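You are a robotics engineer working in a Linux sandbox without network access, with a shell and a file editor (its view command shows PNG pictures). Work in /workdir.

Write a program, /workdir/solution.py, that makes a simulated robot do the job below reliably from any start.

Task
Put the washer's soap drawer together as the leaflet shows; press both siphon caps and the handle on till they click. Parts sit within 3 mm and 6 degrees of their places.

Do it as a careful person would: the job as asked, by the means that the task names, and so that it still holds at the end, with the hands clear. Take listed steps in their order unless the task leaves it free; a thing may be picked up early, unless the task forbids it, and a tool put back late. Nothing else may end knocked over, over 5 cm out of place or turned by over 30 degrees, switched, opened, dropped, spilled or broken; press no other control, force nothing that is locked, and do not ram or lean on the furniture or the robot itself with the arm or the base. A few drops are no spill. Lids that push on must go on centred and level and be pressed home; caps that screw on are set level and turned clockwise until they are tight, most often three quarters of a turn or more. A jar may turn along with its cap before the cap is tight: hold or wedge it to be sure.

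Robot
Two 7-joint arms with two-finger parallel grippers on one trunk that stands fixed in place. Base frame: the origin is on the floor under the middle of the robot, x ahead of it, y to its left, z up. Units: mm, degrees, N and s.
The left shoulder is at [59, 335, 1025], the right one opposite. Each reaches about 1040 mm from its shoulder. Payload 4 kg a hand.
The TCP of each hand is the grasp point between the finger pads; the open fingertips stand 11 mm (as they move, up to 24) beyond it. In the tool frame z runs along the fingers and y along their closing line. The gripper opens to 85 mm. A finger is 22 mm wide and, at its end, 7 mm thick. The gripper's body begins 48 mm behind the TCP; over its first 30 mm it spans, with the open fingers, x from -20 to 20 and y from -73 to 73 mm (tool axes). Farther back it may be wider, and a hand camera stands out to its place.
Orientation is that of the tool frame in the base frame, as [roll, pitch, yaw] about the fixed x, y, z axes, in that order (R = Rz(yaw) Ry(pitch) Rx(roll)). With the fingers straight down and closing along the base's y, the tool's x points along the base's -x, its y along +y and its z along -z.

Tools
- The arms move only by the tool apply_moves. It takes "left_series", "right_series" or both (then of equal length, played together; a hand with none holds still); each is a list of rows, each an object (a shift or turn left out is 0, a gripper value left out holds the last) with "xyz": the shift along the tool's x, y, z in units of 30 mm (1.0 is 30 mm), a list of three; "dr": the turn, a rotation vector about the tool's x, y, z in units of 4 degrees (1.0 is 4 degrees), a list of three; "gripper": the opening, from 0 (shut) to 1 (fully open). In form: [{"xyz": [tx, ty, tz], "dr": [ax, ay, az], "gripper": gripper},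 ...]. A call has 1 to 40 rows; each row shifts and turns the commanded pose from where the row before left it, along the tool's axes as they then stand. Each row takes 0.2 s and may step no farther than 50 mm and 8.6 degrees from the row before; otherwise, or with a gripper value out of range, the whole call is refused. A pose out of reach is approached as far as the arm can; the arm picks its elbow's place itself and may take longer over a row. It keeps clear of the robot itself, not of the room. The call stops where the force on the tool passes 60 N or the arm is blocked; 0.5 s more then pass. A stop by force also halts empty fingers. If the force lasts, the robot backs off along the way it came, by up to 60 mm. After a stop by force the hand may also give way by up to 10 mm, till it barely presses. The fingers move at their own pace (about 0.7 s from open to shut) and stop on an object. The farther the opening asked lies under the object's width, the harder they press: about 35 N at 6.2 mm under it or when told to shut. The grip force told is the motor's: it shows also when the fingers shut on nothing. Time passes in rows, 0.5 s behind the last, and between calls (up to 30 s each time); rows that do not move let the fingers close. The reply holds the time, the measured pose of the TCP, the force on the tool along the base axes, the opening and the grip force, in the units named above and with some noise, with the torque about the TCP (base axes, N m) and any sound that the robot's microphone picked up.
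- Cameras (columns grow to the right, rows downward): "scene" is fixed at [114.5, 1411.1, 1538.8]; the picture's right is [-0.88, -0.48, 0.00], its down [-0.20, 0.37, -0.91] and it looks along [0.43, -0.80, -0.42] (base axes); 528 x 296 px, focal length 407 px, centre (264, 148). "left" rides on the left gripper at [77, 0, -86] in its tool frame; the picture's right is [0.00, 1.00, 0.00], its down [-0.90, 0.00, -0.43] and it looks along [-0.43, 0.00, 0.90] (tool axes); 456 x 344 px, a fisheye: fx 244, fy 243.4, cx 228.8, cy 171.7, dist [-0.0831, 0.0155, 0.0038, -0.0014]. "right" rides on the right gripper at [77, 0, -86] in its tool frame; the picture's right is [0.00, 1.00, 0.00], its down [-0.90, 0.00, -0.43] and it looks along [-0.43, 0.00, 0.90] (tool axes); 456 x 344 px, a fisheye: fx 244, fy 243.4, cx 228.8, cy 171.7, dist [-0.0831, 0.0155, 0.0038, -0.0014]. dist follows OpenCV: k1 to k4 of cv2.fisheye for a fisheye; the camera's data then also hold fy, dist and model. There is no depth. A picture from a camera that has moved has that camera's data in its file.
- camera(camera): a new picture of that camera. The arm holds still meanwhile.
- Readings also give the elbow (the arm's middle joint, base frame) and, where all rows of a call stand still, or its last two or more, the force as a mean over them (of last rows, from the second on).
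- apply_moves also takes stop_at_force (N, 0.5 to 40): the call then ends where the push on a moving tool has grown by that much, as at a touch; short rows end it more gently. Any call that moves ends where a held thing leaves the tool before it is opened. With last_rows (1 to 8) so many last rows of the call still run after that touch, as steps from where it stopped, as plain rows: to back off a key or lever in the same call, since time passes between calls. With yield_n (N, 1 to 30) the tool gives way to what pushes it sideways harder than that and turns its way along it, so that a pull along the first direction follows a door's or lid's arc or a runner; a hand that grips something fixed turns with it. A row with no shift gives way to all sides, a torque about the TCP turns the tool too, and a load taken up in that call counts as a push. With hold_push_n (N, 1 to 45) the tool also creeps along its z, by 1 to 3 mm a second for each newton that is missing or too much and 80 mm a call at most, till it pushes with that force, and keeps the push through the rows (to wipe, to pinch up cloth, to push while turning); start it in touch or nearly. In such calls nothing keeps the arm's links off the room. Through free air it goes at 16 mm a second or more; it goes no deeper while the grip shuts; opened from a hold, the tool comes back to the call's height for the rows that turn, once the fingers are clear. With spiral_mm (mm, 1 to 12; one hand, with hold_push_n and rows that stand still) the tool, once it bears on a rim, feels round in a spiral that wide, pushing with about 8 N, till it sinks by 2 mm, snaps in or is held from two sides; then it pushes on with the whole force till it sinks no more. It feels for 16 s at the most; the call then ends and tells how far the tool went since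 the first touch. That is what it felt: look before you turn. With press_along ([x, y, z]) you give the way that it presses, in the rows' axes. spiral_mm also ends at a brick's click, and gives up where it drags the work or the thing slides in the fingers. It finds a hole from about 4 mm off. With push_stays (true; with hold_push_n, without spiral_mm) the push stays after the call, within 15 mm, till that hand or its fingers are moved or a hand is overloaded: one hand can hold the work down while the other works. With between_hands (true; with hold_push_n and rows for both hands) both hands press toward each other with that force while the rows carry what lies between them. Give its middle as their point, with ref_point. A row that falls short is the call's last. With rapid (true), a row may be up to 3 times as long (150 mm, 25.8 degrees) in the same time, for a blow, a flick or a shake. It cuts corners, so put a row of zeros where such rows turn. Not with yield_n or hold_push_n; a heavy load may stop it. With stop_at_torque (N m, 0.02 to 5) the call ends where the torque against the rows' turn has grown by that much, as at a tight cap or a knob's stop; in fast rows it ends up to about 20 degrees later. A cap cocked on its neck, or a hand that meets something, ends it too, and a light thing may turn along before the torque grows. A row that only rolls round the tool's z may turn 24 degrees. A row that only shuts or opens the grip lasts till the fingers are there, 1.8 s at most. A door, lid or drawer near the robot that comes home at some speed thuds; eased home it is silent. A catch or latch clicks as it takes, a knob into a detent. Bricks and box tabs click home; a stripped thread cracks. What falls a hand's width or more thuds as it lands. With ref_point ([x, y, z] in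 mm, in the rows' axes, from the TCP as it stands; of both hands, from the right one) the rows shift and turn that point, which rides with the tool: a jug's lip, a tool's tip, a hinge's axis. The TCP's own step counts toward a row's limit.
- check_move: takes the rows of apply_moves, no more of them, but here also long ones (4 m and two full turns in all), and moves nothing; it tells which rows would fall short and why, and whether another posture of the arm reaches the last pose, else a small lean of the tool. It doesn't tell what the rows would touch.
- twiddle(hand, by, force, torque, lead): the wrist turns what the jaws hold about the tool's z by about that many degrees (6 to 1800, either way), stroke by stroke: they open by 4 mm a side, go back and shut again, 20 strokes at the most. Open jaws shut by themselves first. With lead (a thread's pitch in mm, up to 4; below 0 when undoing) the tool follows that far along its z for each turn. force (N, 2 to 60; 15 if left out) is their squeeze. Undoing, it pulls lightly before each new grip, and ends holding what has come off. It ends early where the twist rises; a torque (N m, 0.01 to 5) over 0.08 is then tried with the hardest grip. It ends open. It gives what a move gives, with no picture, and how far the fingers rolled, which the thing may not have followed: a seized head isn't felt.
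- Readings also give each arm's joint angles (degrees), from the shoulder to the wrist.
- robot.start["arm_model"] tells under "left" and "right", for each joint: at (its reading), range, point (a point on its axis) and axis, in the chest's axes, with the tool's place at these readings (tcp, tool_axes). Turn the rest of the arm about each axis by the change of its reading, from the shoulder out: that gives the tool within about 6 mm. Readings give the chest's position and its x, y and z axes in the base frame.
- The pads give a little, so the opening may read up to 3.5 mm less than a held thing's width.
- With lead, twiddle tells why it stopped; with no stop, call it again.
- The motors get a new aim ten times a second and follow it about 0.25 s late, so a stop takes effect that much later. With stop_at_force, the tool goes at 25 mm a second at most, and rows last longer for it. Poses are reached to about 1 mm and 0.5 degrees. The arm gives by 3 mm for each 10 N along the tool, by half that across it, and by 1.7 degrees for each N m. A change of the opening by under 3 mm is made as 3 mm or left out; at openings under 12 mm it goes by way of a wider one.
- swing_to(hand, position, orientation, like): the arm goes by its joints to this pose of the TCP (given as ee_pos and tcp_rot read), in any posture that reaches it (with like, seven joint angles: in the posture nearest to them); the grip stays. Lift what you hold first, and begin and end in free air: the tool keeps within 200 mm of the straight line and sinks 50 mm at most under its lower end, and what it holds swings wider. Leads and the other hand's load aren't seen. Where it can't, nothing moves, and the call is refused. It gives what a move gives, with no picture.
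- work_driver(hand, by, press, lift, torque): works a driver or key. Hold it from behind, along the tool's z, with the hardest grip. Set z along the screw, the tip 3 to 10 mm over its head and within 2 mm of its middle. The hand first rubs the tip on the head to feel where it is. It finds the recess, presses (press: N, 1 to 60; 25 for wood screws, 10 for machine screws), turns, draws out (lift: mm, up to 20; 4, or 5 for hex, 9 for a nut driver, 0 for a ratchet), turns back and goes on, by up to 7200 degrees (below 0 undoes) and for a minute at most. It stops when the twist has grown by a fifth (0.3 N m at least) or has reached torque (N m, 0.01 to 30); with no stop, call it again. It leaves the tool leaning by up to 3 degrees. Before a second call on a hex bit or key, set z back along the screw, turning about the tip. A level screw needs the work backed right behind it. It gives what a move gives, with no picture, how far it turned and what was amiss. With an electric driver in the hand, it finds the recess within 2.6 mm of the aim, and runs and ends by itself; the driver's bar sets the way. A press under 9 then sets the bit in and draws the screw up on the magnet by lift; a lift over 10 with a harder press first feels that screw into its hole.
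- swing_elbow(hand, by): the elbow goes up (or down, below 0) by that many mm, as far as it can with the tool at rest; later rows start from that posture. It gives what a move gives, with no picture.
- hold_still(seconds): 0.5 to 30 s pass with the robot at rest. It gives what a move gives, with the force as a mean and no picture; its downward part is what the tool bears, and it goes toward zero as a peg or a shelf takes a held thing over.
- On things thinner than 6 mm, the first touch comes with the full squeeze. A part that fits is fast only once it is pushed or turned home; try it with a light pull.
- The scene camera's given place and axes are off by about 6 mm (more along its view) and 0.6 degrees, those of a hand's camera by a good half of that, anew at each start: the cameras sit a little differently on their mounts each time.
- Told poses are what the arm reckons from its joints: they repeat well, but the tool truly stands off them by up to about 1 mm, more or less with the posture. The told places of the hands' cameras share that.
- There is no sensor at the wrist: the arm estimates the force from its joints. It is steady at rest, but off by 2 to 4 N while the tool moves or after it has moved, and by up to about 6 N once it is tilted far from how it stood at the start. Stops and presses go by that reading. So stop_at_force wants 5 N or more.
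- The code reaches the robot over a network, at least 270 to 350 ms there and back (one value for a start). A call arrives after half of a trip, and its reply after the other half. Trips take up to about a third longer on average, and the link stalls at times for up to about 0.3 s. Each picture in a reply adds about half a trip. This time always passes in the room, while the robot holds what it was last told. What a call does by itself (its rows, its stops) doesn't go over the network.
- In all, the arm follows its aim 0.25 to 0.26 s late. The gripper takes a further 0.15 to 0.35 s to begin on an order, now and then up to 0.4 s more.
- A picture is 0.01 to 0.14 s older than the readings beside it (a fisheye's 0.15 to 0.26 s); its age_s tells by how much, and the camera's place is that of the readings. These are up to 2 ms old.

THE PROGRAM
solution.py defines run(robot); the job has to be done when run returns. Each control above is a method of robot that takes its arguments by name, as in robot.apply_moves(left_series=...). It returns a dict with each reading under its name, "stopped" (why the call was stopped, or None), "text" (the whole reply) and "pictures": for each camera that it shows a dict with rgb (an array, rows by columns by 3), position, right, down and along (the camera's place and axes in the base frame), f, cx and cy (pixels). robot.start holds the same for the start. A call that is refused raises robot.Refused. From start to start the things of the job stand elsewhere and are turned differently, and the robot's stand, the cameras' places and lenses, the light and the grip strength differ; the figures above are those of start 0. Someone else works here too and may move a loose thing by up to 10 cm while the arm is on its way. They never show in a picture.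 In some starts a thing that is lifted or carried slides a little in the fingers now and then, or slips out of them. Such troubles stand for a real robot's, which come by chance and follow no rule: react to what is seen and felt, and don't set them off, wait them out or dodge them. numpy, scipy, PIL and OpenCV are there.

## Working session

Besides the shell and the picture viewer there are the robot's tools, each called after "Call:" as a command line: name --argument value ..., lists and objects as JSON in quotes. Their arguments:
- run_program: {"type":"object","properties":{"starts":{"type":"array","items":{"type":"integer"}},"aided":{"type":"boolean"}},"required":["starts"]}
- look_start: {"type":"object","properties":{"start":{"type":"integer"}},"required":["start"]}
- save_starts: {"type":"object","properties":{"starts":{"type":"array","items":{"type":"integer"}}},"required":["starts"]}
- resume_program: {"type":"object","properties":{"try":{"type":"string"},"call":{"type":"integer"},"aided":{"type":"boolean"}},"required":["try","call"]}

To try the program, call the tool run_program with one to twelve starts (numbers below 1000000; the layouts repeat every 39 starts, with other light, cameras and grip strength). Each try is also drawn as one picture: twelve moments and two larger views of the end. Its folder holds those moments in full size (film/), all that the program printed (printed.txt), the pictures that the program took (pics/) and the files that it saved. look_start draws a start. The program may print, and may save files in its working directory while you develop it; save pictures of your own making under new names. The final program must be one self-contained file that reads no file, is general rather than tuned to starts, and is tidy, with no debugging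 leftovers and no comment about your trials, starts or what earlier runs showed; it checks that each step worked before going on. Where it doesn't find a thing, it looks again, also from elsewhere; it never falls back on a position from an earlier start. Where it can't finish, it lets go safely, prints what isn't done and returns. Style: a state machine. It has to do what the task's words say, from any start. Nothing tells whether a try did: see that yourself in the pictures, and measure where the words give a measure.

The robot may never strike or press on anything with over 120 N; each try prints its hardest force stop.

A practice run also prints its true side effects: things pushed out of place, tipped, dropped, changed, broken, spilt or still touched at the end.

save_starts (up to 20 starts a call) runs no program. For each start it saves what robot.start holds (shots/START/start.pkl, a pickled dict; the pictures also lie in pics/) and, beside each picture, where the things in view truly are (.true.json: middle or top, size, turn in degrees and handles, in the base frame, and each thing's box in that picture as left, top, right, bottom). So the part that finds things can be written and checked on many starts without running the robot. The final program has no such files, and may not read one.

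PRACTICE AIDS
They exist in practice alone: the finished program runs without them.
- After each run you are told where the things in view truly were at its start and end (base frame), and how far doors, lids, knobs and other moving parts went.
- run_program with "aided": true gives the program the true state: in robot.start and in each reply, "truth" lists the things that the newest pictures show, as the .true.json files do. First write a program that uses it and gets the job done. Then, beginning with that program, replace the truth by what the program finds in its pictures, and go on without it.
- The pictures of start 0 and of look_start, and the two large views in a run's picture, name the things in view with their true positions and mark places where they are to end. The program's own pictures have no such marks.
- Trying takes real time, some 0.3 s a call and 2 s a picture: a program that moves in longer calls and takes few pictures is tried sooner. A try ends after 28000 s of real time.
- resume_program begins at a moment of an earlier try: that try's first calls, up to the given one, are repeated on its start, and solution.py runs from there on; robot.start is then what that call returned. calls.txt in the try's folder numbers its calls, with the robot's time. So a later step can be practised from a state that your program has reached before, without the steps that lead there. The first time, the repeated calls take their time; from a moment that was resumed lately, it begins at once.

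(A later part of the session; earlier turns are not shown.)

View /workdir/tmp/a.png

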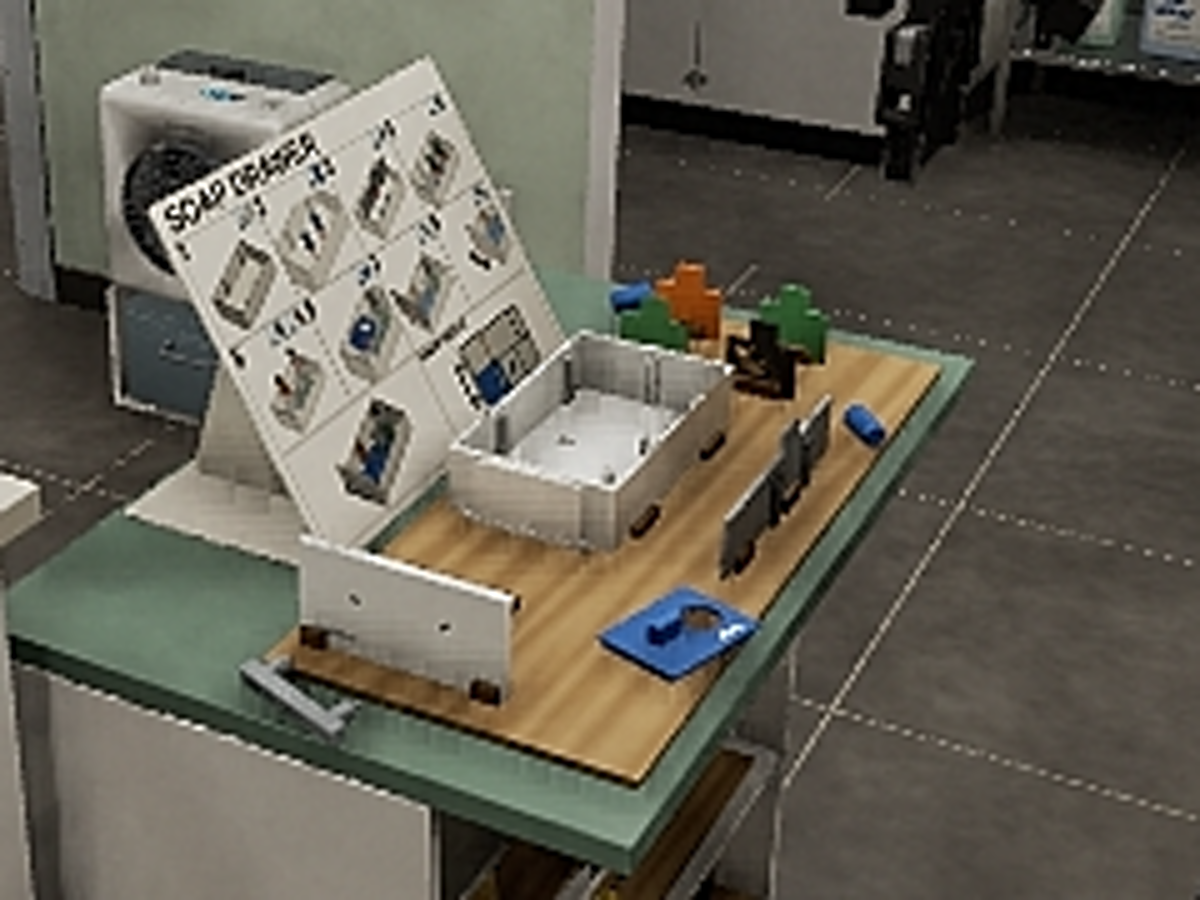

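View /workdir/tmp/b.png

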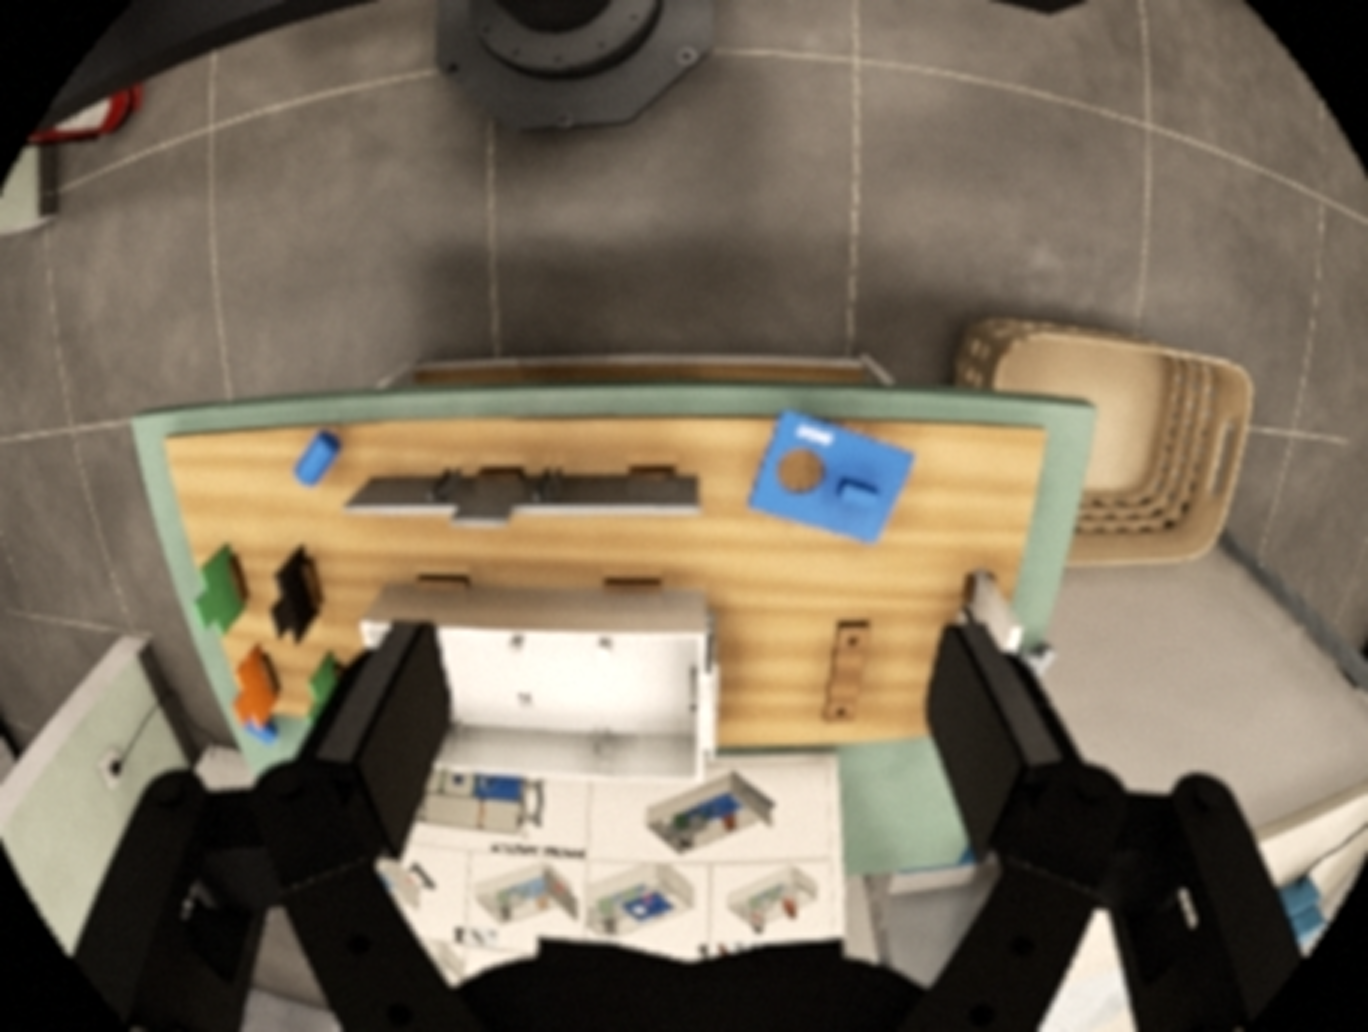

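View /workdir/tmp/c.png

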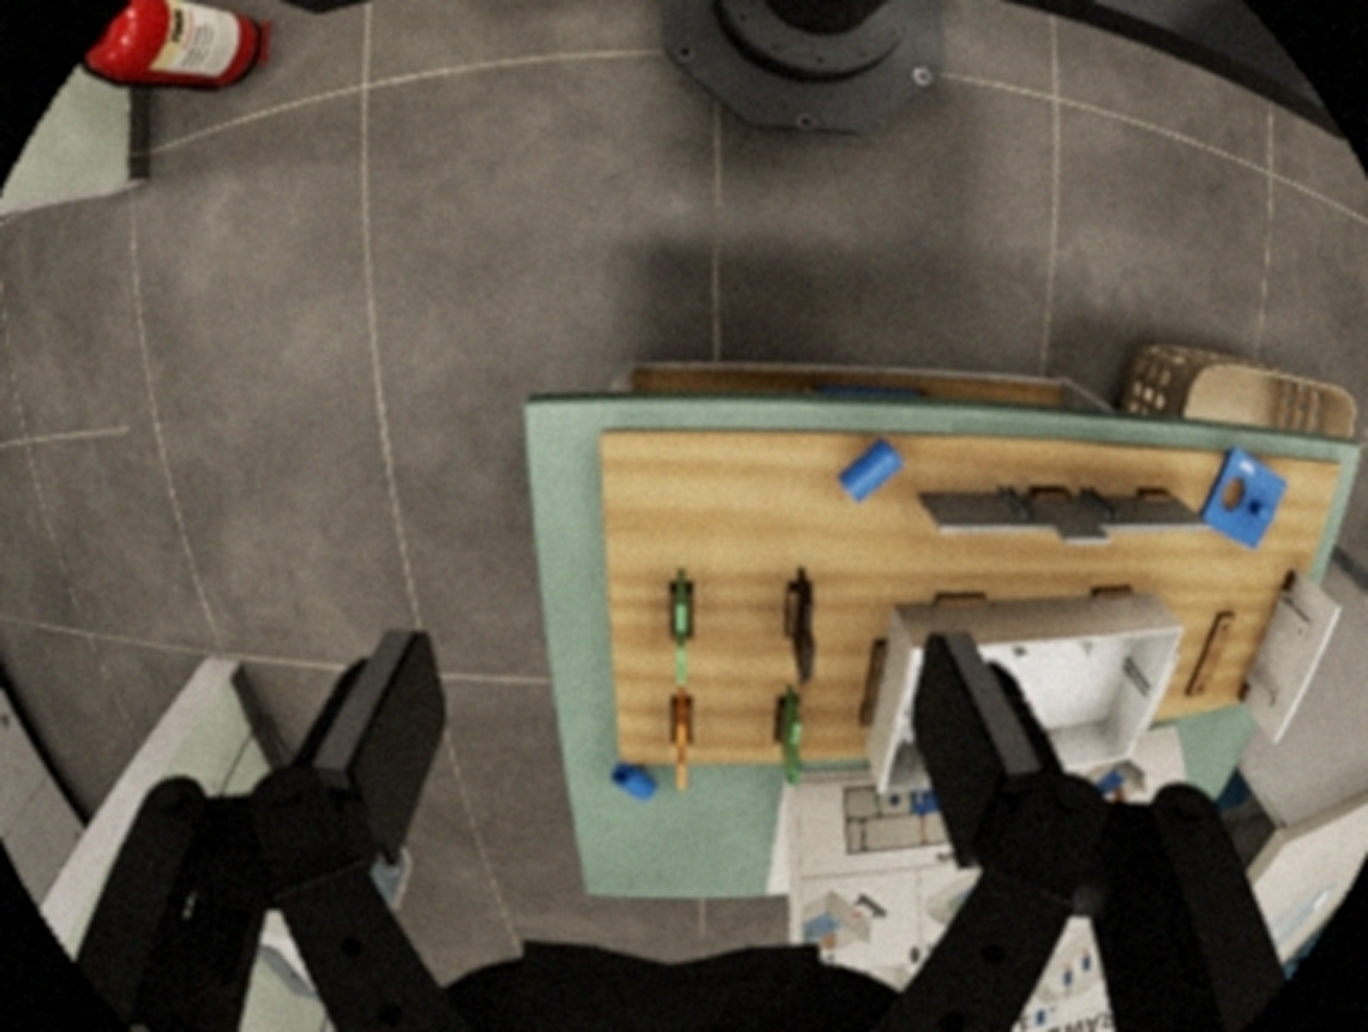

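```bash
cd /workdir; python3 - <<'EOF'
import json,glob,numpy as np,pickle,cv2
for s in range(29):
    T={}
    for c in ['scene','left','right']:
        for t in json.load(open(f'/workdir/shots/{s}/pics/000_{c}.true.json'))['things']:
            T[(t['name'],tuple(t['centre']))]=t
    B=[t for t in T.values() if 'board' in t['name']][0]
    b=np.array(B['centre']); 
    st=pickle.load(open(f'shots/{s}/start.pkl','rb'))
    out=f"{s:2d} B{b.astype(int).tolist()} y{B['yaw']:.0f} "
    for n,sh in [('siphon cap','cap'),('drawer handle','H'),('softener cover','cov'),('soap drawer leaflet','L')]:
        for k in sorted(T):
            t=T[k]
            if t['name']==n:
                c=np.array(t['centre'])-b; out+=f"{sh}({c[0]:.0f},{c[1]:.0f},{t['centre'][2]:.0f};{t['yaw']:.0f},{t['tilt']}) "
    print(out)
    fixed=[(t['name'][:7],(np.array(t['centre'])-b).astype(int).tolist(),t['yaw']) for k,t in sorted(T.items()) if t['name'] in('front panel','gel flap','long divider','short divider','sieve','soap drawer shell')]
    if s==0: ref=fixed; print(ref)
    if fixed!=ref: print('    DIFF',fixed)
    print('     ',st['left_ee_pos'],st['right_ee_pos'],st['chest position'],st['pictures']['scene']['position'])
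ims=[cv2.imread(f'shots/{s}/pics/000_left.png') for s in range(12)]
cv2.imwrite('tmp/a.png',np.vstack([np.hstack(ims[i*4:i*4+4]) for i in range(3)]))
ims=[cv2.imread(f'shots/{s}/pics/000_scene.png') for s in range(12)]
cv2.imwrite('tmp/b.png',np.vstack([np.hstack(ims[i*3:i*3+3]) for i in range(4)]))
EOF
```

```text
 0 B[628, 100, 752] y-90 cap(-121,-172,761;44,90) cap(157,-329,756;-40,108) H(92,364,751;160,100) cov(-102,182,763;-107,0) 
[('front p', [50, 300, 38], 180.0), ('gel fla', [85, -290, 32], -90.0), ('long di', [-100, -20, 33], -90.0), ('short d', [-15, -290, 32], -90.0), ('short d', [85, -210, 32], -90.0), ('sieve', [-15, -210, 32], -90.0), ('soap dr', [55, -16, 26], -90.0)]
      [420.0, 187.9, 1102.9] [419.1, -189.0, 1085.9] [0.0, -0.0, 1024.8] [ 114.5 1411.1 1538.8]
 1 B[628, -50, 752] y-90 cap(-60,69,761;-14,90) cap(8,-367,751;21,90) H(109,209,758;94,90) cov(-85,199,763;-144,0) 
      [454.3, 72.4, 1075.6] [447.9, -307.2, 1055.9] [-0.0, -0.1, 1024.9] [2.5400e+01 2.0000e-01 1.4983e+03]
 2 B[628, -50, 752] y-90 cap(-130,-372,751;-52,90) cap(-68,-239,761;-13,90) H(101,354,753;-13,70) cov(-95,226,763;-90,0) L(257,0,873;-90,0) 
      [539.7, 60.8, 1068.0] [460.1, -289.2, 1068.4] [-0.0, 0.2, 1024.8] [  22.   -13.9 1495.3]
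 3 B[628, 0, 752] y-90 cap(-9,-360,751;2,90) cap(45,-242,761;-2,90) H(-100,344,757;-167,109) cov(-89,190,763;68,0) 
      [441.1, 128.0, 1108.6] [540.8, -378.3, 1029.2] [0.1, 0.1, 1024.8] [-209.2 1567.1 1467.6]
 4 B[528, 50, 752] y-90 cap(-60,-364,751;-104,90) cap(-51,-41,761;36,90) H(-30,228,758;-91,90) cov(-95,226,763;-90,0) L(257,0,873;-90,0) 
      [442.4, 125.3, 1091.6] [487.5, -241.4, 1007.9] [0.1, 0.2, 1024.8] [-432.3 2033.8 1833.9]
 5 B[478, 50, 752] y-90 cap(46,-362,751;167,90) cap(162,-325,751;-68,89) H(63,149,758;-9,90) cov(-101,188,763;22,0) L(260,1,873;-90,0) 
      [435.1, 148.9, 1071.0] [486.8, -241.4, 1059.9] [-0.1, 0.1, 1024.7] [ 1.5200e+01 -5.0000e-01  1.4859e+03]
 6 B[528, 100, 752] y-90 cap(-109,-326,761;10,90) cap(1,-360,751;160,90) H(77,243,758;5,90) cov(-70,180,763;90,0) L(257,0,873;-90,0) 
      [490.3, 233.8, 1022.6] [495.7, -223.0, 1039.3] [0.1, -0.2, 1024.8] [  17.5   16.9 1490.6]
 7 B[578, -50, 752] y-90 cap(21,-370,751;-110,90) cap(113,-363,751;-9,90) H(-53,-14,758;-101,90) cov(-57,184,763;103,0) L(259,-21,873;-92,0) 
      [529.2, 124.9, 1013.0] [536.2, -392.2, 1028.6] [-0.0, -0.1, 1024.8] [  21.4   -9.9 1493.8]
 8 B[628, 50, 752] y-90 cap(-37,-331,761;134,90) cap(21,-260,761;18,90) H(-40,249,758;-13,90) cov(-73,173,763;4,0) 
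      [421.0, 185.5, 1088.6] [477.3, -259.5, 1069.3] [0.1, 0.0, 1024.7] [-258.4 2088.2 1847.2]
 9 B[628, -100, 752] y-90 cap(59,-323,761;16,90) cap(95,-258,761;-159,90) H(88,171,758;178,90) cov(-96,283,763;177,0) L(258,10,873;-90,0) 
      [541.7, 42.1, 1075.2] [554.5, -524.3, 1008.9] [0.0, -0.0, 1024.8] [  24.9   -3.5 1497.8]
10 B[478, -50, 752] y-90 cap(-139,-69,761;176,90) cap(-122,-364,751;108,90) H(-105,258,758;19,90) cov(-97,166,763;-151,0) L(257,0,873;-90,0) 
      [541.7, 44.4, 1100.7] [442.6, -452.8, 1102.8] [0.0, -0.0, 1024.6] [  11.   -18.4 1484.2]
11 B[528, 0, 752] y-90 cap(-134,-287,761;-17,89) cap(5,-333,760;-25,90) H(18,171,758;155,90) cov(-95,226,763;-90,0) L(257,0,873;-90,0) 
      [373.7, 44.0, 1030.3] [470.5, -272.1, 1007.8] [-0.1, -0.0, 1024.8] [  17.8    6.8 1489. ]
12 B[478, 50, 752] y-90 cap(-51,-250,761;-119,90) cap(-48,115,761;-85,90) H(14,221,758;-139,90) cov(-107,328,761;-178,10) L(257,0,873;-90,0) 
      [516.7, 171.0, 1033.2] [422.0, -182.6, 1106.2] [0.0, -0.1, 1024.7] [-407.8 1965.7 2248.8]
13 B[528, 0, 752] y-90 cap(-130,-332,761;-41,89) cap(-43,-85,761;-33,90) H(60,210,770;0,0) cov(-75,210,763;-179,0) L(257,0,873;-90,0) 
      [435.6, 147.9, 1068.2] [488.2, -239.9, 1012.9] [-0.0, -0.1, 1024.6] [-146.1 1701.  1330. ]
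14 B[478, -100, 752] y-90 cap(-81,-374,751;165,90) cap(34,-239,761;-19,90) H(10,177,758;-55,90) cov(-98,272,763;165,0) L(257,0,873;-90,0) 
      [374.9, 32.3, 1051.7] [522.8, -540.9, 1002.1] [0.0, 0.1, 1024.9] [-435.2 1971.4 1724.2]
15 B[628, 0, 752] y-90 cap(-135,-172,761;147,90) cap(-46,-362,751;-89,90) H(-76,315,758;-109,90) cov(-93,169,763;-69,0) 
      [511.8, 182.3, 1026.0] [482.9, -249.5, 1029.0] [-0.1, -0.1, 1024.8] [-533.5 2662.3 1877.9]
16 B[578, 50, 752] y-90 cap(82,-248,761;0,90) cap(117,-370,751;-119,90) H(-54,174,758;-163,90) cov(-91,292,763;98,0) L(254,19,873;-90,0) 
      [506.1, 197.5, 1033.0] [499.7, -213.3, 1057.8] [0.2, -0.1, 1024.8] [-349.8 1869.7 2315.3]
17 B[578, -50, 752] y-90 cap(-46,-120,761;90,90) cap(4,-356,756;-135,72) H(20,205,767;64,0) cov(-109,209,763;-99,0) 
      [451.6, 83.7, 1107.6] [472.6, -268.0, 1023.6] [-0.0, -0.2, 1024.8] [  22.1   -5.1 1494. ]
18 B[428, 50, 752] y-90 cap(-77,-262,761;131,90) cap(119,-328,761;-30,90) H(-61,21,758;86,90) cov(-95,226,763;-90,0) L(254,15,873;-90,0) 
      [442.2, 125.0, 1079.3] [483.4, -248.7, 1029.1] [-0.2, -0.0, 1024.9] [  14.9    5.8 1485.8]
19 B[578, -100, 752] y-90 cap(-68,-374,751;-134,90) cap(-5,-366,751;-150,90) H(-96,301,758;115,90) cov(-62,181,763;-124,0) L(257,0,873;-90,0) 
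      [543.3, -8.8, 1061.8] [478.4, -413.4, 1062.7] [-0.1, 0.0, 1024.9] [  41.2 1094.3 1673.6]
20 B[428, 50, 752] y-90 cap(8,-337,761;97,90) cap(110,-361,751;-48,90) H(29,187,758;-35,90) cov(-91,209,763;158,0) L(258,-7,873;-89,0) 
      [511.4, 184.0, 1011.4] [458.8, -291.5, 1027.2] [0.1, -0.0, 1024.9] [-158.  1299.5 1207.8]
21 B[528, 50, 752] y-90 cap(-83,-259,761;-16,90) cap(-64,-372,751;174,90) H(82,170,758;-174,90) cov(-45,221,763;109,0) L(260,-13,873;-88,0) 
      [445.2, 115.0, 1073.9] [480.9, -252.4, 1014.8] [0.0, 0.0, 1025.0] [  20.6   -2.  1492. ]
22 B[478, -50, 752] y-90 cap(-28,-355,756;-63,71) cap(75,-339,761;-90,90) H(-63,-8,758;-85,90) cov(-100,150,763;8,0) L(257,0,873;-90,0) 
      [456.5, 53.5, 1010.3] [497.1, -471.4, 1078.7] [0.0, 0.0, 1024.8] [  13.5  -16.  1486. ]
23 B[578, 50, 752] y-90 cap(-78,-244,761;-13,90) cap(-43,-169,761;76,90) H(132,269,758;180,90) cov(-63,188,763;10,0) L(257,0,873;-90,0) 
      [525.4, 141.7, 1017.6] [478.0, -258.4, 1014.7] [-0.1, -0.1, 1024.6] [  22.6    6.3 1494.8]
24 B[528, 50, 752] y-90 cap(-74,-234,761;34,90) cap(-62,66,761;37,90) H(-12,176,758;-83,90) cov(-115,229,763;-84,0) L(262,-55,873;-90,0) 
      [520.7, 153.4, 1029.5] [490.2, -233.8, 1028.9] [0.0, 0.1, 1024.9] [-617.9 2539.8 2236.8]
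25 B[528, 50, 752] y-90 cap(-111,-333,760;-8,90) cap(-60,-2,761;21,90) H(12,180,761;10,100) cov(-116,194,763;94,0) L(256,14,873;-91,0) 
      [447.8, 104.8, 1100.2] [488.0, -239.1, 1017.8] [0.0, 0.0, 1024.8] [  17.9    9.5 1489.5]
26 B[478, 50, 752] y-90 cap(96,-337,761;27,90) cap(215,-280,751;-28,89) H(78,215,767;56,0) cov(-56,236,763;9,0) L(257,0,873;-90,0) 
      [438.9, 138.9, 1101.5] [418.7, -188.8, 1108.4] [-0.1, 0.1, 1025.0] [-396.9 1935.2 2228.8]
27 B[528, 0, 752] y-90 cap(-102,-252,761;-16,90) cap(-61,-367,751;-31,90) H(109,210,767;-117,0) cov(-79,195,763;68,0) L(260,-94,873;-90,0) 
      [453.7, 74.6, 1048.3] [430.8, -331.5, 1102.9] [-0.1, -0.0, 1024.7] [  17.6  -10.2 1489.4]
28 B[528, 0, 752] y-90 cap(-16,-374,751;-47,90) cap(70,-331,761;20,90) H(33,230,761;-174,100) cov(-95,226,763;-90,0) L(264,-2,873;-91,0) 
      [450.6, 90.1, 1036.9] [467.7, -277.6, 1089.6] [-0.0, 0.1, 1024.9] [  18.1   -9.6 1489.8]
```

View /workdir/tmp/a.png

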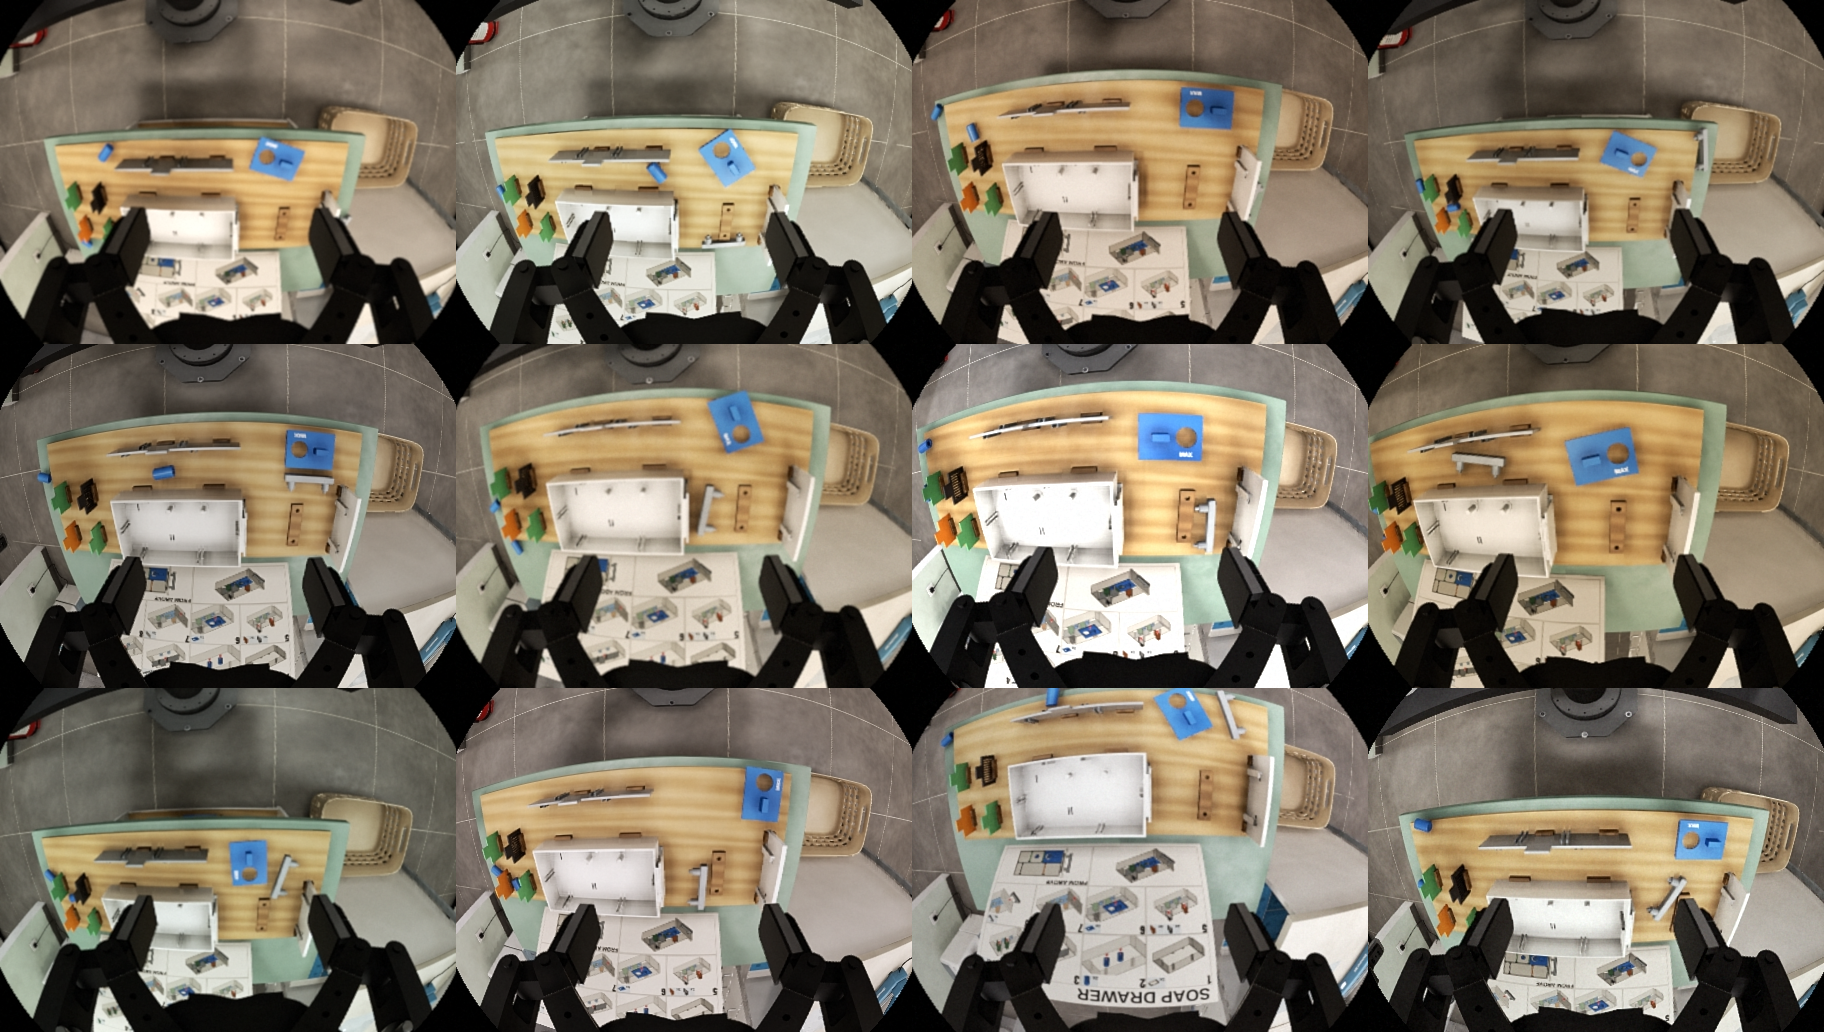

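View /workdir/tmp/b.png

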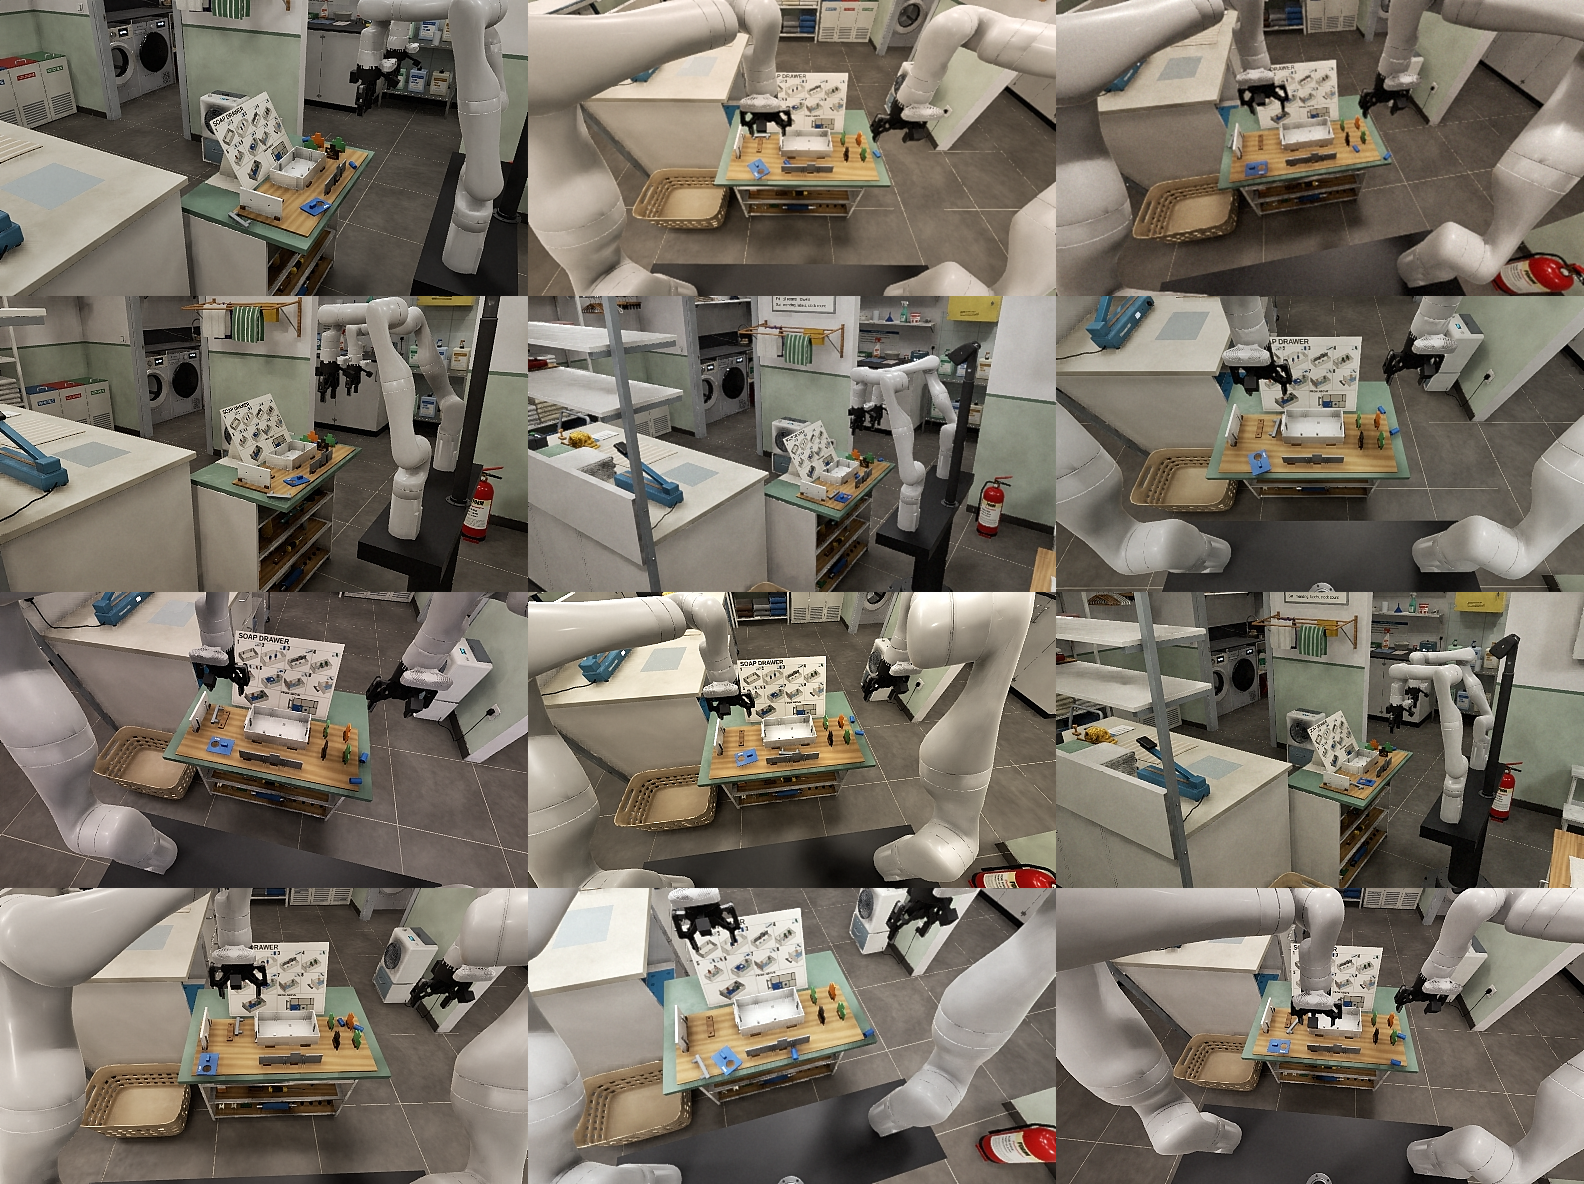

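```bash
cd /workdir; mkdir -p dev; cat > dev/base.py <<'EOF'
import numpy as np, cv2, pickle, time
from scipy.spatial.transform import Rotation as Rot

def rpy(r): return Rot.from_euler('xyz', r, degrees=True).as_matrix()
def rot(axis, deg):
    axis=np.asarray(axis,float); return Rot.from_rotvec(axis/np.linalg.norm(axis)*np.radians(deg)).as_matrix()
X,Y,Z=np.eye(3)
DOWN=np.diag([-1.,1.,-1.])

class Bot:
    def __init__(s,robot):
        s.r=robot; s.last=dict(robot.start); s.n=0; s.log=[]
    def pose(s,h): return np.array(s.last[h+'_ee_pos'],float), rpy(s.last[h+'_tcp_rot'])
    def take(s,rep):
        s.last.update(rep); return rep
    def rows(s,p0,R0,p1,R1,step=40,turn=7.5,grip=None):
        rv=Rot.from_matrix(R0.T@R1).as_rotvec()
        n=max(1,int(np.ceil(np.linalg.norm(p1-p0)/step)),int(np.ceil(np.degrees(np.linalg.norm(rv))/turn)))
        out=[];R=R0
        for i in range(n):
            row={'xyz':(R.T@(p1-p0)/n/30).tolist(),'dr':(np.degrees(rv)/n/4).tolist()}
            if grip is not None: row['gripper']=grip
            out.append(row); R=R@Rot.from_rotvec(rv/n).as_matrix()
        return out
    def go(s,h,*way,step=40,turn=7.5,grip=None,**kw):
        p,R=s.pose(h); rows=[]
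        for q,Q in way:
            q=np.array(q,float); rows+=s.rows(p,R,q,Q,step,turn,grip); p,R=q,Q
        while rows:
            rep=s.take(s.r.apply_moves(**{h+'_series':rows[:40]},**kw)); rows=rows[40:]
            if rep['stopped']: break
        pp,RR=s.pose(h)
        print('go',h,np.round(p,1),'err',np.round(pp-p,1),np.round(np.degrees(Rot.from_matrix(RR@R.T).as_rotvec()),1),'F',rep[h+'_force'],'open',rep[h+'_opening'],rep['stopped'],list(rep.get('pictures',{})),'t',rep['time_s'])
        return rep
    def pic(s,c,name):
        rep=s.take(s.r.camera(camera=c)); p=rep['pictures'][c]
        p=dict(p); p['truth']=rep.get('truth')
        if c!='scene': p['tcp']=s.pose(c)
        pickle.dump(p,open(f'{name}.pkl','wb')); cv2.imwrite(f'{name}.png',p['rgb'][:,:,::-1]); return p
CAM=np.array([77.,0,-86])
def cam_pose(target,R,dist):
    along=R@np.array([-0.433,0,0.901]); return np.array(target,float)-along*dist-R@CAM, R
EOF
cat > dev/e1.py <<'EOF'
def run(robot):
    b=Bot(robot)
    T={t['name']:t for t in robot.start['truth']}
    B=np.array(T['soap drawer job board']['centre']); B[2]=0
    print(B)
    R=rot(Y,-30)@DOWN
    p,R0=b.pose('right'); b.go('right',(p+[0,-150,50],R0))
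    L=B+[235,0,873]
    rep=b.go('left',cam_pose(L,R,300)); print(rep['text'])
    b.pic('left','L0')
    n=np.array([0.5,0,0.866])
    for j,v in enumerate([90,10,-70]):
        for i,y in enumerate([140,47,-47,-140][::1 if j%2==0 else -1]):
            if j==2: R=rot(Y,-18)@DOWN
            b.go('left',cam_pose(L+n*v+[0,y,0],R,175 if j<2 else 190))
            b.pic('left',f'L{j}_{y}')
EOF
cat dev/base.py dev/e1.py > solution.py
```

```text
(no output)
```

Call:
run_program --starts '[4]' --aided true

```text
start 4: the program ran to its end; ended at 34 s after 27 calls; force stops 0; side effects: none; picture: runs/003_start4/film.png
truly, at the start (base frame, mm): long divider middle [428.0, 30.0, 785.0], turned -90.0 degrees; short divider middle [613.0, -160.0, 784.0], turned -90.0 degrees; gel flap middle [613.0, -240.0, 784.0], turned -90.0 degrees; sieve middle [513.0, -160.0, 784.0], turned -90.0 degrees; short divider middle [513.0, -240.0, 784.0], turned -90.0 degrees; softener cover middle [433.0, 276.0, 763.0], turned -90.0 degrees; front panel middle [578.0, 350.0, 790.0], turned 180.0 degrees; siphon cap middle [477.0, 9.0, 761.0], turned 36.0 degrees; siphon cap middle [468.0, -314.0, 751.0], turned -104.0 degrees; drawer handle middle [498.0, 278.0, 758.0], turned -91.0 degrees; soap drawer shell middle [583.0, 34.0, 778.0], turned -90.0 degrees; soap drawer job board middle [528.0, 50.0, 752.0], turned -90.0 degrees; soap drawer leaflet middle [785.0, 50.0, 873.0], turned -90.0 degrees
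truly, at the end (base frame, mm): long divider middle [428.0, 30.0, 785.0], turned -90.0 degrees; short divider middle [613.0, -160.0, 784.0], turned -90.0 degrees; gel flap middle [613.0, -240.0, 784.0], turned -90.0 degrees; sieve middle [513.0, -160.0, 784.0], turned -90.0 degrees; short divider middle [513.0, -240.0, 784.0], turned -90.0 degrees; softener cover middle [433.0, 276.0, 763.0], turned -90.0 degrees; front panel middle [578.0, 350.0, 790.0], turned 180.0 degrees; siphon cap middle [477.0, 9.0, 761.0], turned 36.0 degrees; siphon cap middle [468.0, -314.0, 751.0], turned -104.0 degrees; drawer handle middle [498.0, 278.0, 758.0], turned -91.0 degrees; soap drawer leaflet middle [785.0, 50.0, 873.0], turned -90.0 degrees; soap drawer shell middle [583.0, 34.0, 778.0], turned -90.0 degrees; soap drawer job board middle [528.0, 50.0, 752.0], turned -90.0 degrees
[528.  50.   0.]
go right [ 487.5 -391.4 1057.9] err [-0.2  0.1  0.6] [ 0.2 -0.1  0.1] F [0.1, -1.8, -0.3] open 85.1 None [] t 1.5
go left [ 625.    50.  1006.2] err [-0.2  0.2  0.4] [ 0.   0.4 -0.2] F [-0.9, 0.2, 0.6] open 85.1 None [] t 3.6
time_s: 3.6
left_ee_pos: [624.8, 50.2, 1006.6]
left_tcp_rot: [180.0, 29.6, 179.8]
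left_force: [-0.9, 0.2, 0.6]
left_wrist_torque: [0.01, -0.13, 0.08]
left_opening: 85.1
left_grasp_force: 0.2
left_joint angles: [22.2, 30.9, -19.2, 81.8, 36.5, 49.4, 123.9]
left_elbow: [260.1, 254.0, 1387.2]
right_ee_pos: [487.3, -391.4, 1058.4]
right_tcp_rot: [-180.0, 0.2, 180.0]
right_force: [-0.2, -1.3, -1.1]
right_wrist_torque: [0.11, -0.19, -0.19]
right_opening: 85.1
right_grasp_force: 0.0
right_joint angles: [-49.8, 31.8, -70.2, 82.5, 29.8, 86.0, 160.6]
right_elbow: [192.0, -502.1, 1385.9]
left joints allow a turn about the tool's z of: [60.0, -360.0]
chest position: [0.0, 0.2, 1024.8]
chest axes: [[1.0, 0.0, 0.0001], [0.0, 1.0, -0.0001], [-0.0001, 0.0001, 1.0]]
go left [ 773.2  190.  1013.6] err [-0.4  0.  -0.3] [-0.2 -0.3 -0. ] F [-1.6, -0.2, -0.1] open 85.1 None [] t 6.2
go left [ 773.2   97.  1013.6] err [0.9 0.8 0.7] [ 0.3 -0.1  0.2] F [-0.4, 0.8, 1.4] open 85.1 None [] t 8.2
go left [ 773.2    3.  1013.6] err [-0.5  0.  -0.2] [ 0.3 -0.   0.2] F [-0.5, 1.6, 0.8] open 85.1 None [] t 10.2
go left [ 773.2  -90.  1013.6] err [-1.6 11.  -0.3] [-0.6 -0.1 -0.1] F [0.2, 0.2, 1.2] open 85.1 None [] t 12.4
go left [733.2 -90.  944.3] err [0.7 0.4 1.7] [ 0.2 -0.1  0. ] F [-1.8, -0.3, -0.2] open 85.1 None [] t 15.5
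go left [733.2   3.  944.3] err [-0.2 -0.7 -1.5] [-0.2  0.  -0.1] F [-1.7, -1.1, 0.2] open 85.1 None [] t 17.4
go left [733.2  97.  944.3] err [ 0.5  0.2 -0.4] [-0.  0.  0.] F [-1.9, -1.0, 0.1] open 85.1 None [] t 20.1
go left [733.2 190.  944.3] err [-0.1 -0.9  0.7] [ 0.   0.1 -0. ] F [-1.8, 0.9, 1.1] open 85.1 None [] t 22.8
go left [696.7 190.  891.8] err [ 0.2  1.2 -0.6] [ 0.  -0.4  0. ] F [-1.4, -0.8, 0.4] open 85.1 None [] t 25.3
go left [696.7  97.  891.8] err [-0.3  0.7  0.8] [0.1 0.3 0. ] F [-1.2, 0.0, -0.9] open 85.1 None [] t 28.0
go left [696.7   3.  891.8] err [-0.5 -0.5 -1. ] [ 0.2 -0.1 -0. ] F [-0.5, 0.1, -0.1] open 85.1 None [] t 30.3
go left [696.7 -90.  891.8] err [ 0.2 -0.6  1.7] [-0.1 -0.1 -0.1] F [-0.8, 0.3, 0.3] open 85.1 None [] t 33.0
```

```bash
cd /workdir; ls runs/003_start4 runs/003_start4/*/ | head -80; cat runs/003_start4/calls.txt | head; cat > dev/vis.py <<'EOF'
import numpy as np, cv2, pickle
def load(p): return pickle.load(open(p,'rb'))
def project(c,P):
    P=np.asarray(P,float); d=P-np.asarray(c['position'])
    x=d@np.asarray(c['right']); y=d@np.asarray(c['down']); z=d@np.asarray(c['along'])
    if c.get('model')=='fisheye':
        r=np.hypot(x,y)+1e-12; th=np.arctan2(r,z); k=c['dist']; t2=th*th
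        td=th*(1+t2*(k[0]+t2*(k[1]+t2*(k[2]+t2*k[3]))))
        return np.stack([c['cx']+c['f']*td*x/r,c['cy']+c['fy']*td*y/r],-1)
    return np.stack([c['cx']+c['f']*x/z,c['cy']+c['f']*y/z],-1)
def ray(c,uv):
    uv=np.asarray(uv,float)
    x=(uv[...,0]-c['cx'])/c['f']; y=(uv[...,1]-c['cy'])/c.get('fy',c['f'])
    if c.get('model')=='fisheye':
        td=np.hypot(x,y)+1e-12; th=td.copy(); k=c['dist']
        for _ in range(10):
            t2=th*th; th=th-(th*(1+t2*(k[0]+t2*(k[1]+t2*(k[2]+t2*k[3]))))-td)/(1+t2*(3*k[0]+t2*(5*k[1]+t2*(7*k[2]+t2*9*k[3]))))
        x,y,z=np.sin(th)*x/td,np.sin(th)*y/td,np.cos(th)
    else: z=np.ones_like(x)
    d=x[...,None]*np.asarray(c['right'])+y[...,None]*np.asarray(c['down'])+z[...,None]*np.asarray(c['along'])
    return d/np.linalg.norm(d,axis=-1,keepdims=True)
def plane(c,o,u,v,ur,vr,res):
    U,V=np.meshgrid(np.arange(ur[0],ur[1],res),np.arange(vr[0],vr[1],res))
    P=np.asarray(o,float)+U[...,None]*np.asarray(u,float)+V[...,None]*np.asarray(v,float)
    m=project(c,P).astype(np.float32)
    return cv2.remap(c['rgb'],m[...,0],m[...,1],cv2.INTER_CUBIC)
def save(n,a): cv2.imwrite(n,np.ascontiguousarray(a[:,:,::-1]))
def up(a,s): return cv2.resize(a,None,fx=s,fy=s,interpolation=cv2.INTER_CUBIC)
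EOF
cd dev; python3 - <<'EOF'
from vis import *
d='../runs/003_start4/'
c=load(d+'L0.pkl'); save('../tmp/a.png',up(c['rgb'][::-1,::-1],3))
EOF
```

```text
runs/003_start4:
L0.pkl
L0.png
L0_-140.pkl
L0_-140.png
L0_-47.pkl
L0_-47.png
L0_140.pkl
L0_140.png
L0_47.pkl
L0_47.png
L1_-140.pkl
L1_-140.png
L1_-47.pkl
L1_-47.png
L1_140.pkl
L1_140.png
L1_47.pkl
L1_47.png
L2_-140.pkl
L2_-140.png
L2_-47.pkl
L2_-47.png
L2_140.pkl
L2_140.png
L2_47.pkl
L2_47.png
calls.txt
film
film.png
pics
printed.txt
solution.py

runs/003_start4/film/:
00_0s.png
01_6s.png
02_6s.png
03_12s.png
04_17s.png
05_17s.png
06_23s.png
07_23s.png
08_28s.png
09_33s.png
10_33s.png
11_34s.png

runs/003_start4/pics/:
000_left.json
000_left.png
000_right.json
000_right.png
000_scene.json
000_scene.png
003_left.json
003_left.png
006_left.json
006_left.png
008_left.json
008_left.png
010_left.json
010_left.png
013_left.json
013_left.png
015_left.json
015_left.png
018_left.json
018_left.png
020_left.json
020_left.png
023_left.json
023_left.png
025_left.json
025_left.png
028_left.json
028_left.png
030_left.json
030_left.png
032_left.json
1 1.5 s apply_moves
2 3.6 s apply_moves
3 3.9 s camera
4 6.2 s apply_moves
5 6.6 s camera
6 8.2 s apply_moves
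7 8.6 s camera
8 10.2 s apply_moves
9 10.6 s camera
10 12.4 s apply_moves
```

View /workdir/tmp/a.png

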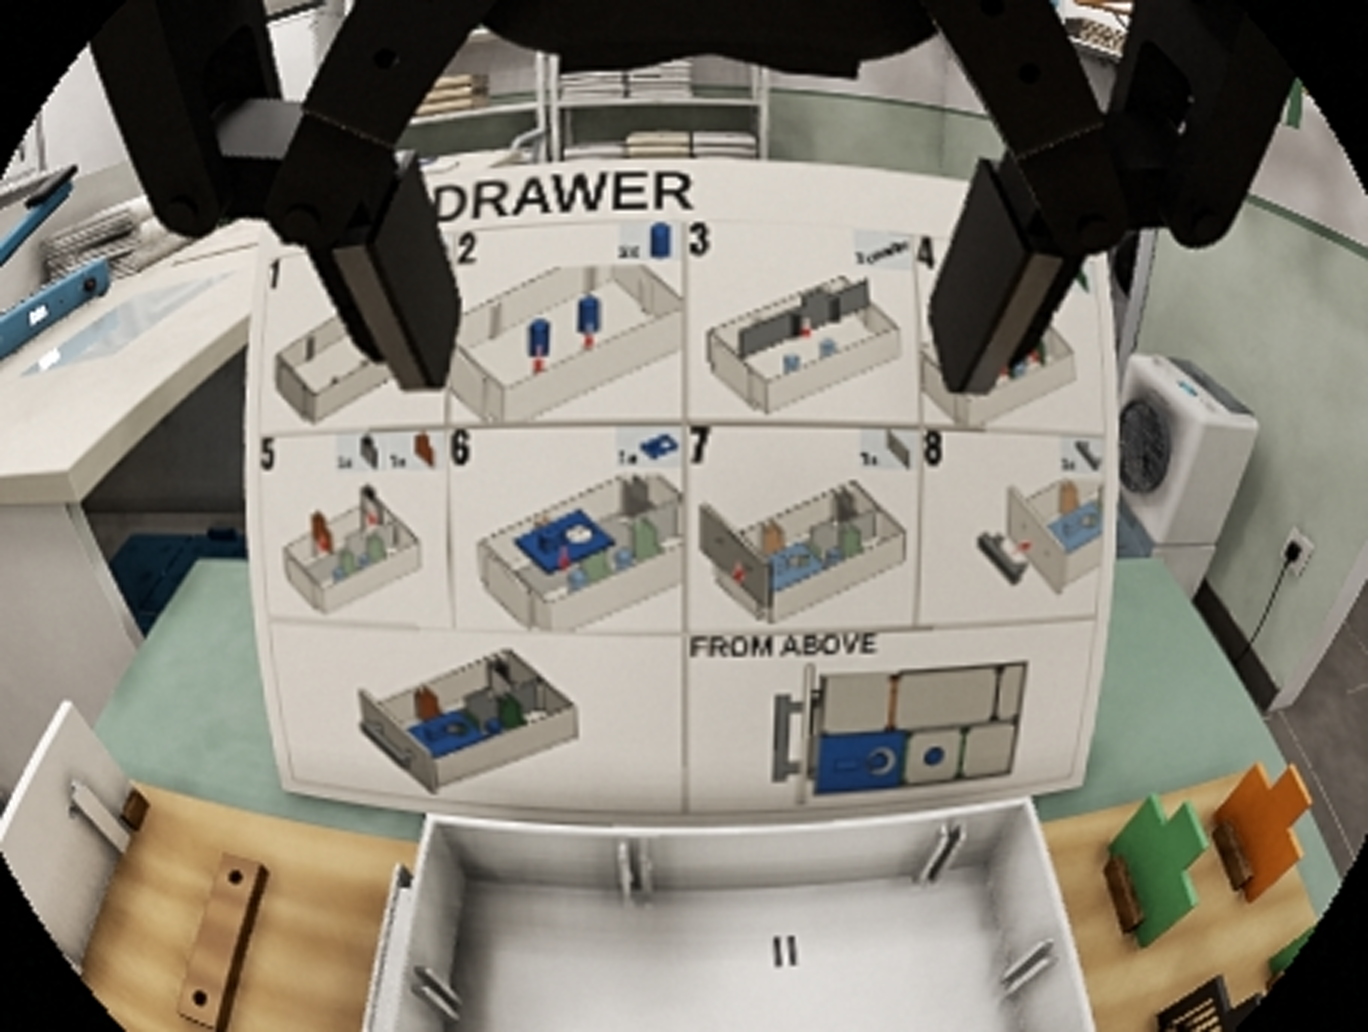

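```bash
cd /workdir/dev; python3 - <<'EOF'
from vis import *
d='../runs/003_start4/'
for j in range(3):
    ims=[up(load(d+f'L{j}_{y}.pkl')['rgb'][::-1,::-1][60:300,90:370],3.2) for y in [140,47,-47,-140]]
    save(f'../tmp/l{j}.png',np.vstack([np.hstack(ims[:2]),np.hstack(ims[2:])]))
EOF
```

```text
(no output)
```

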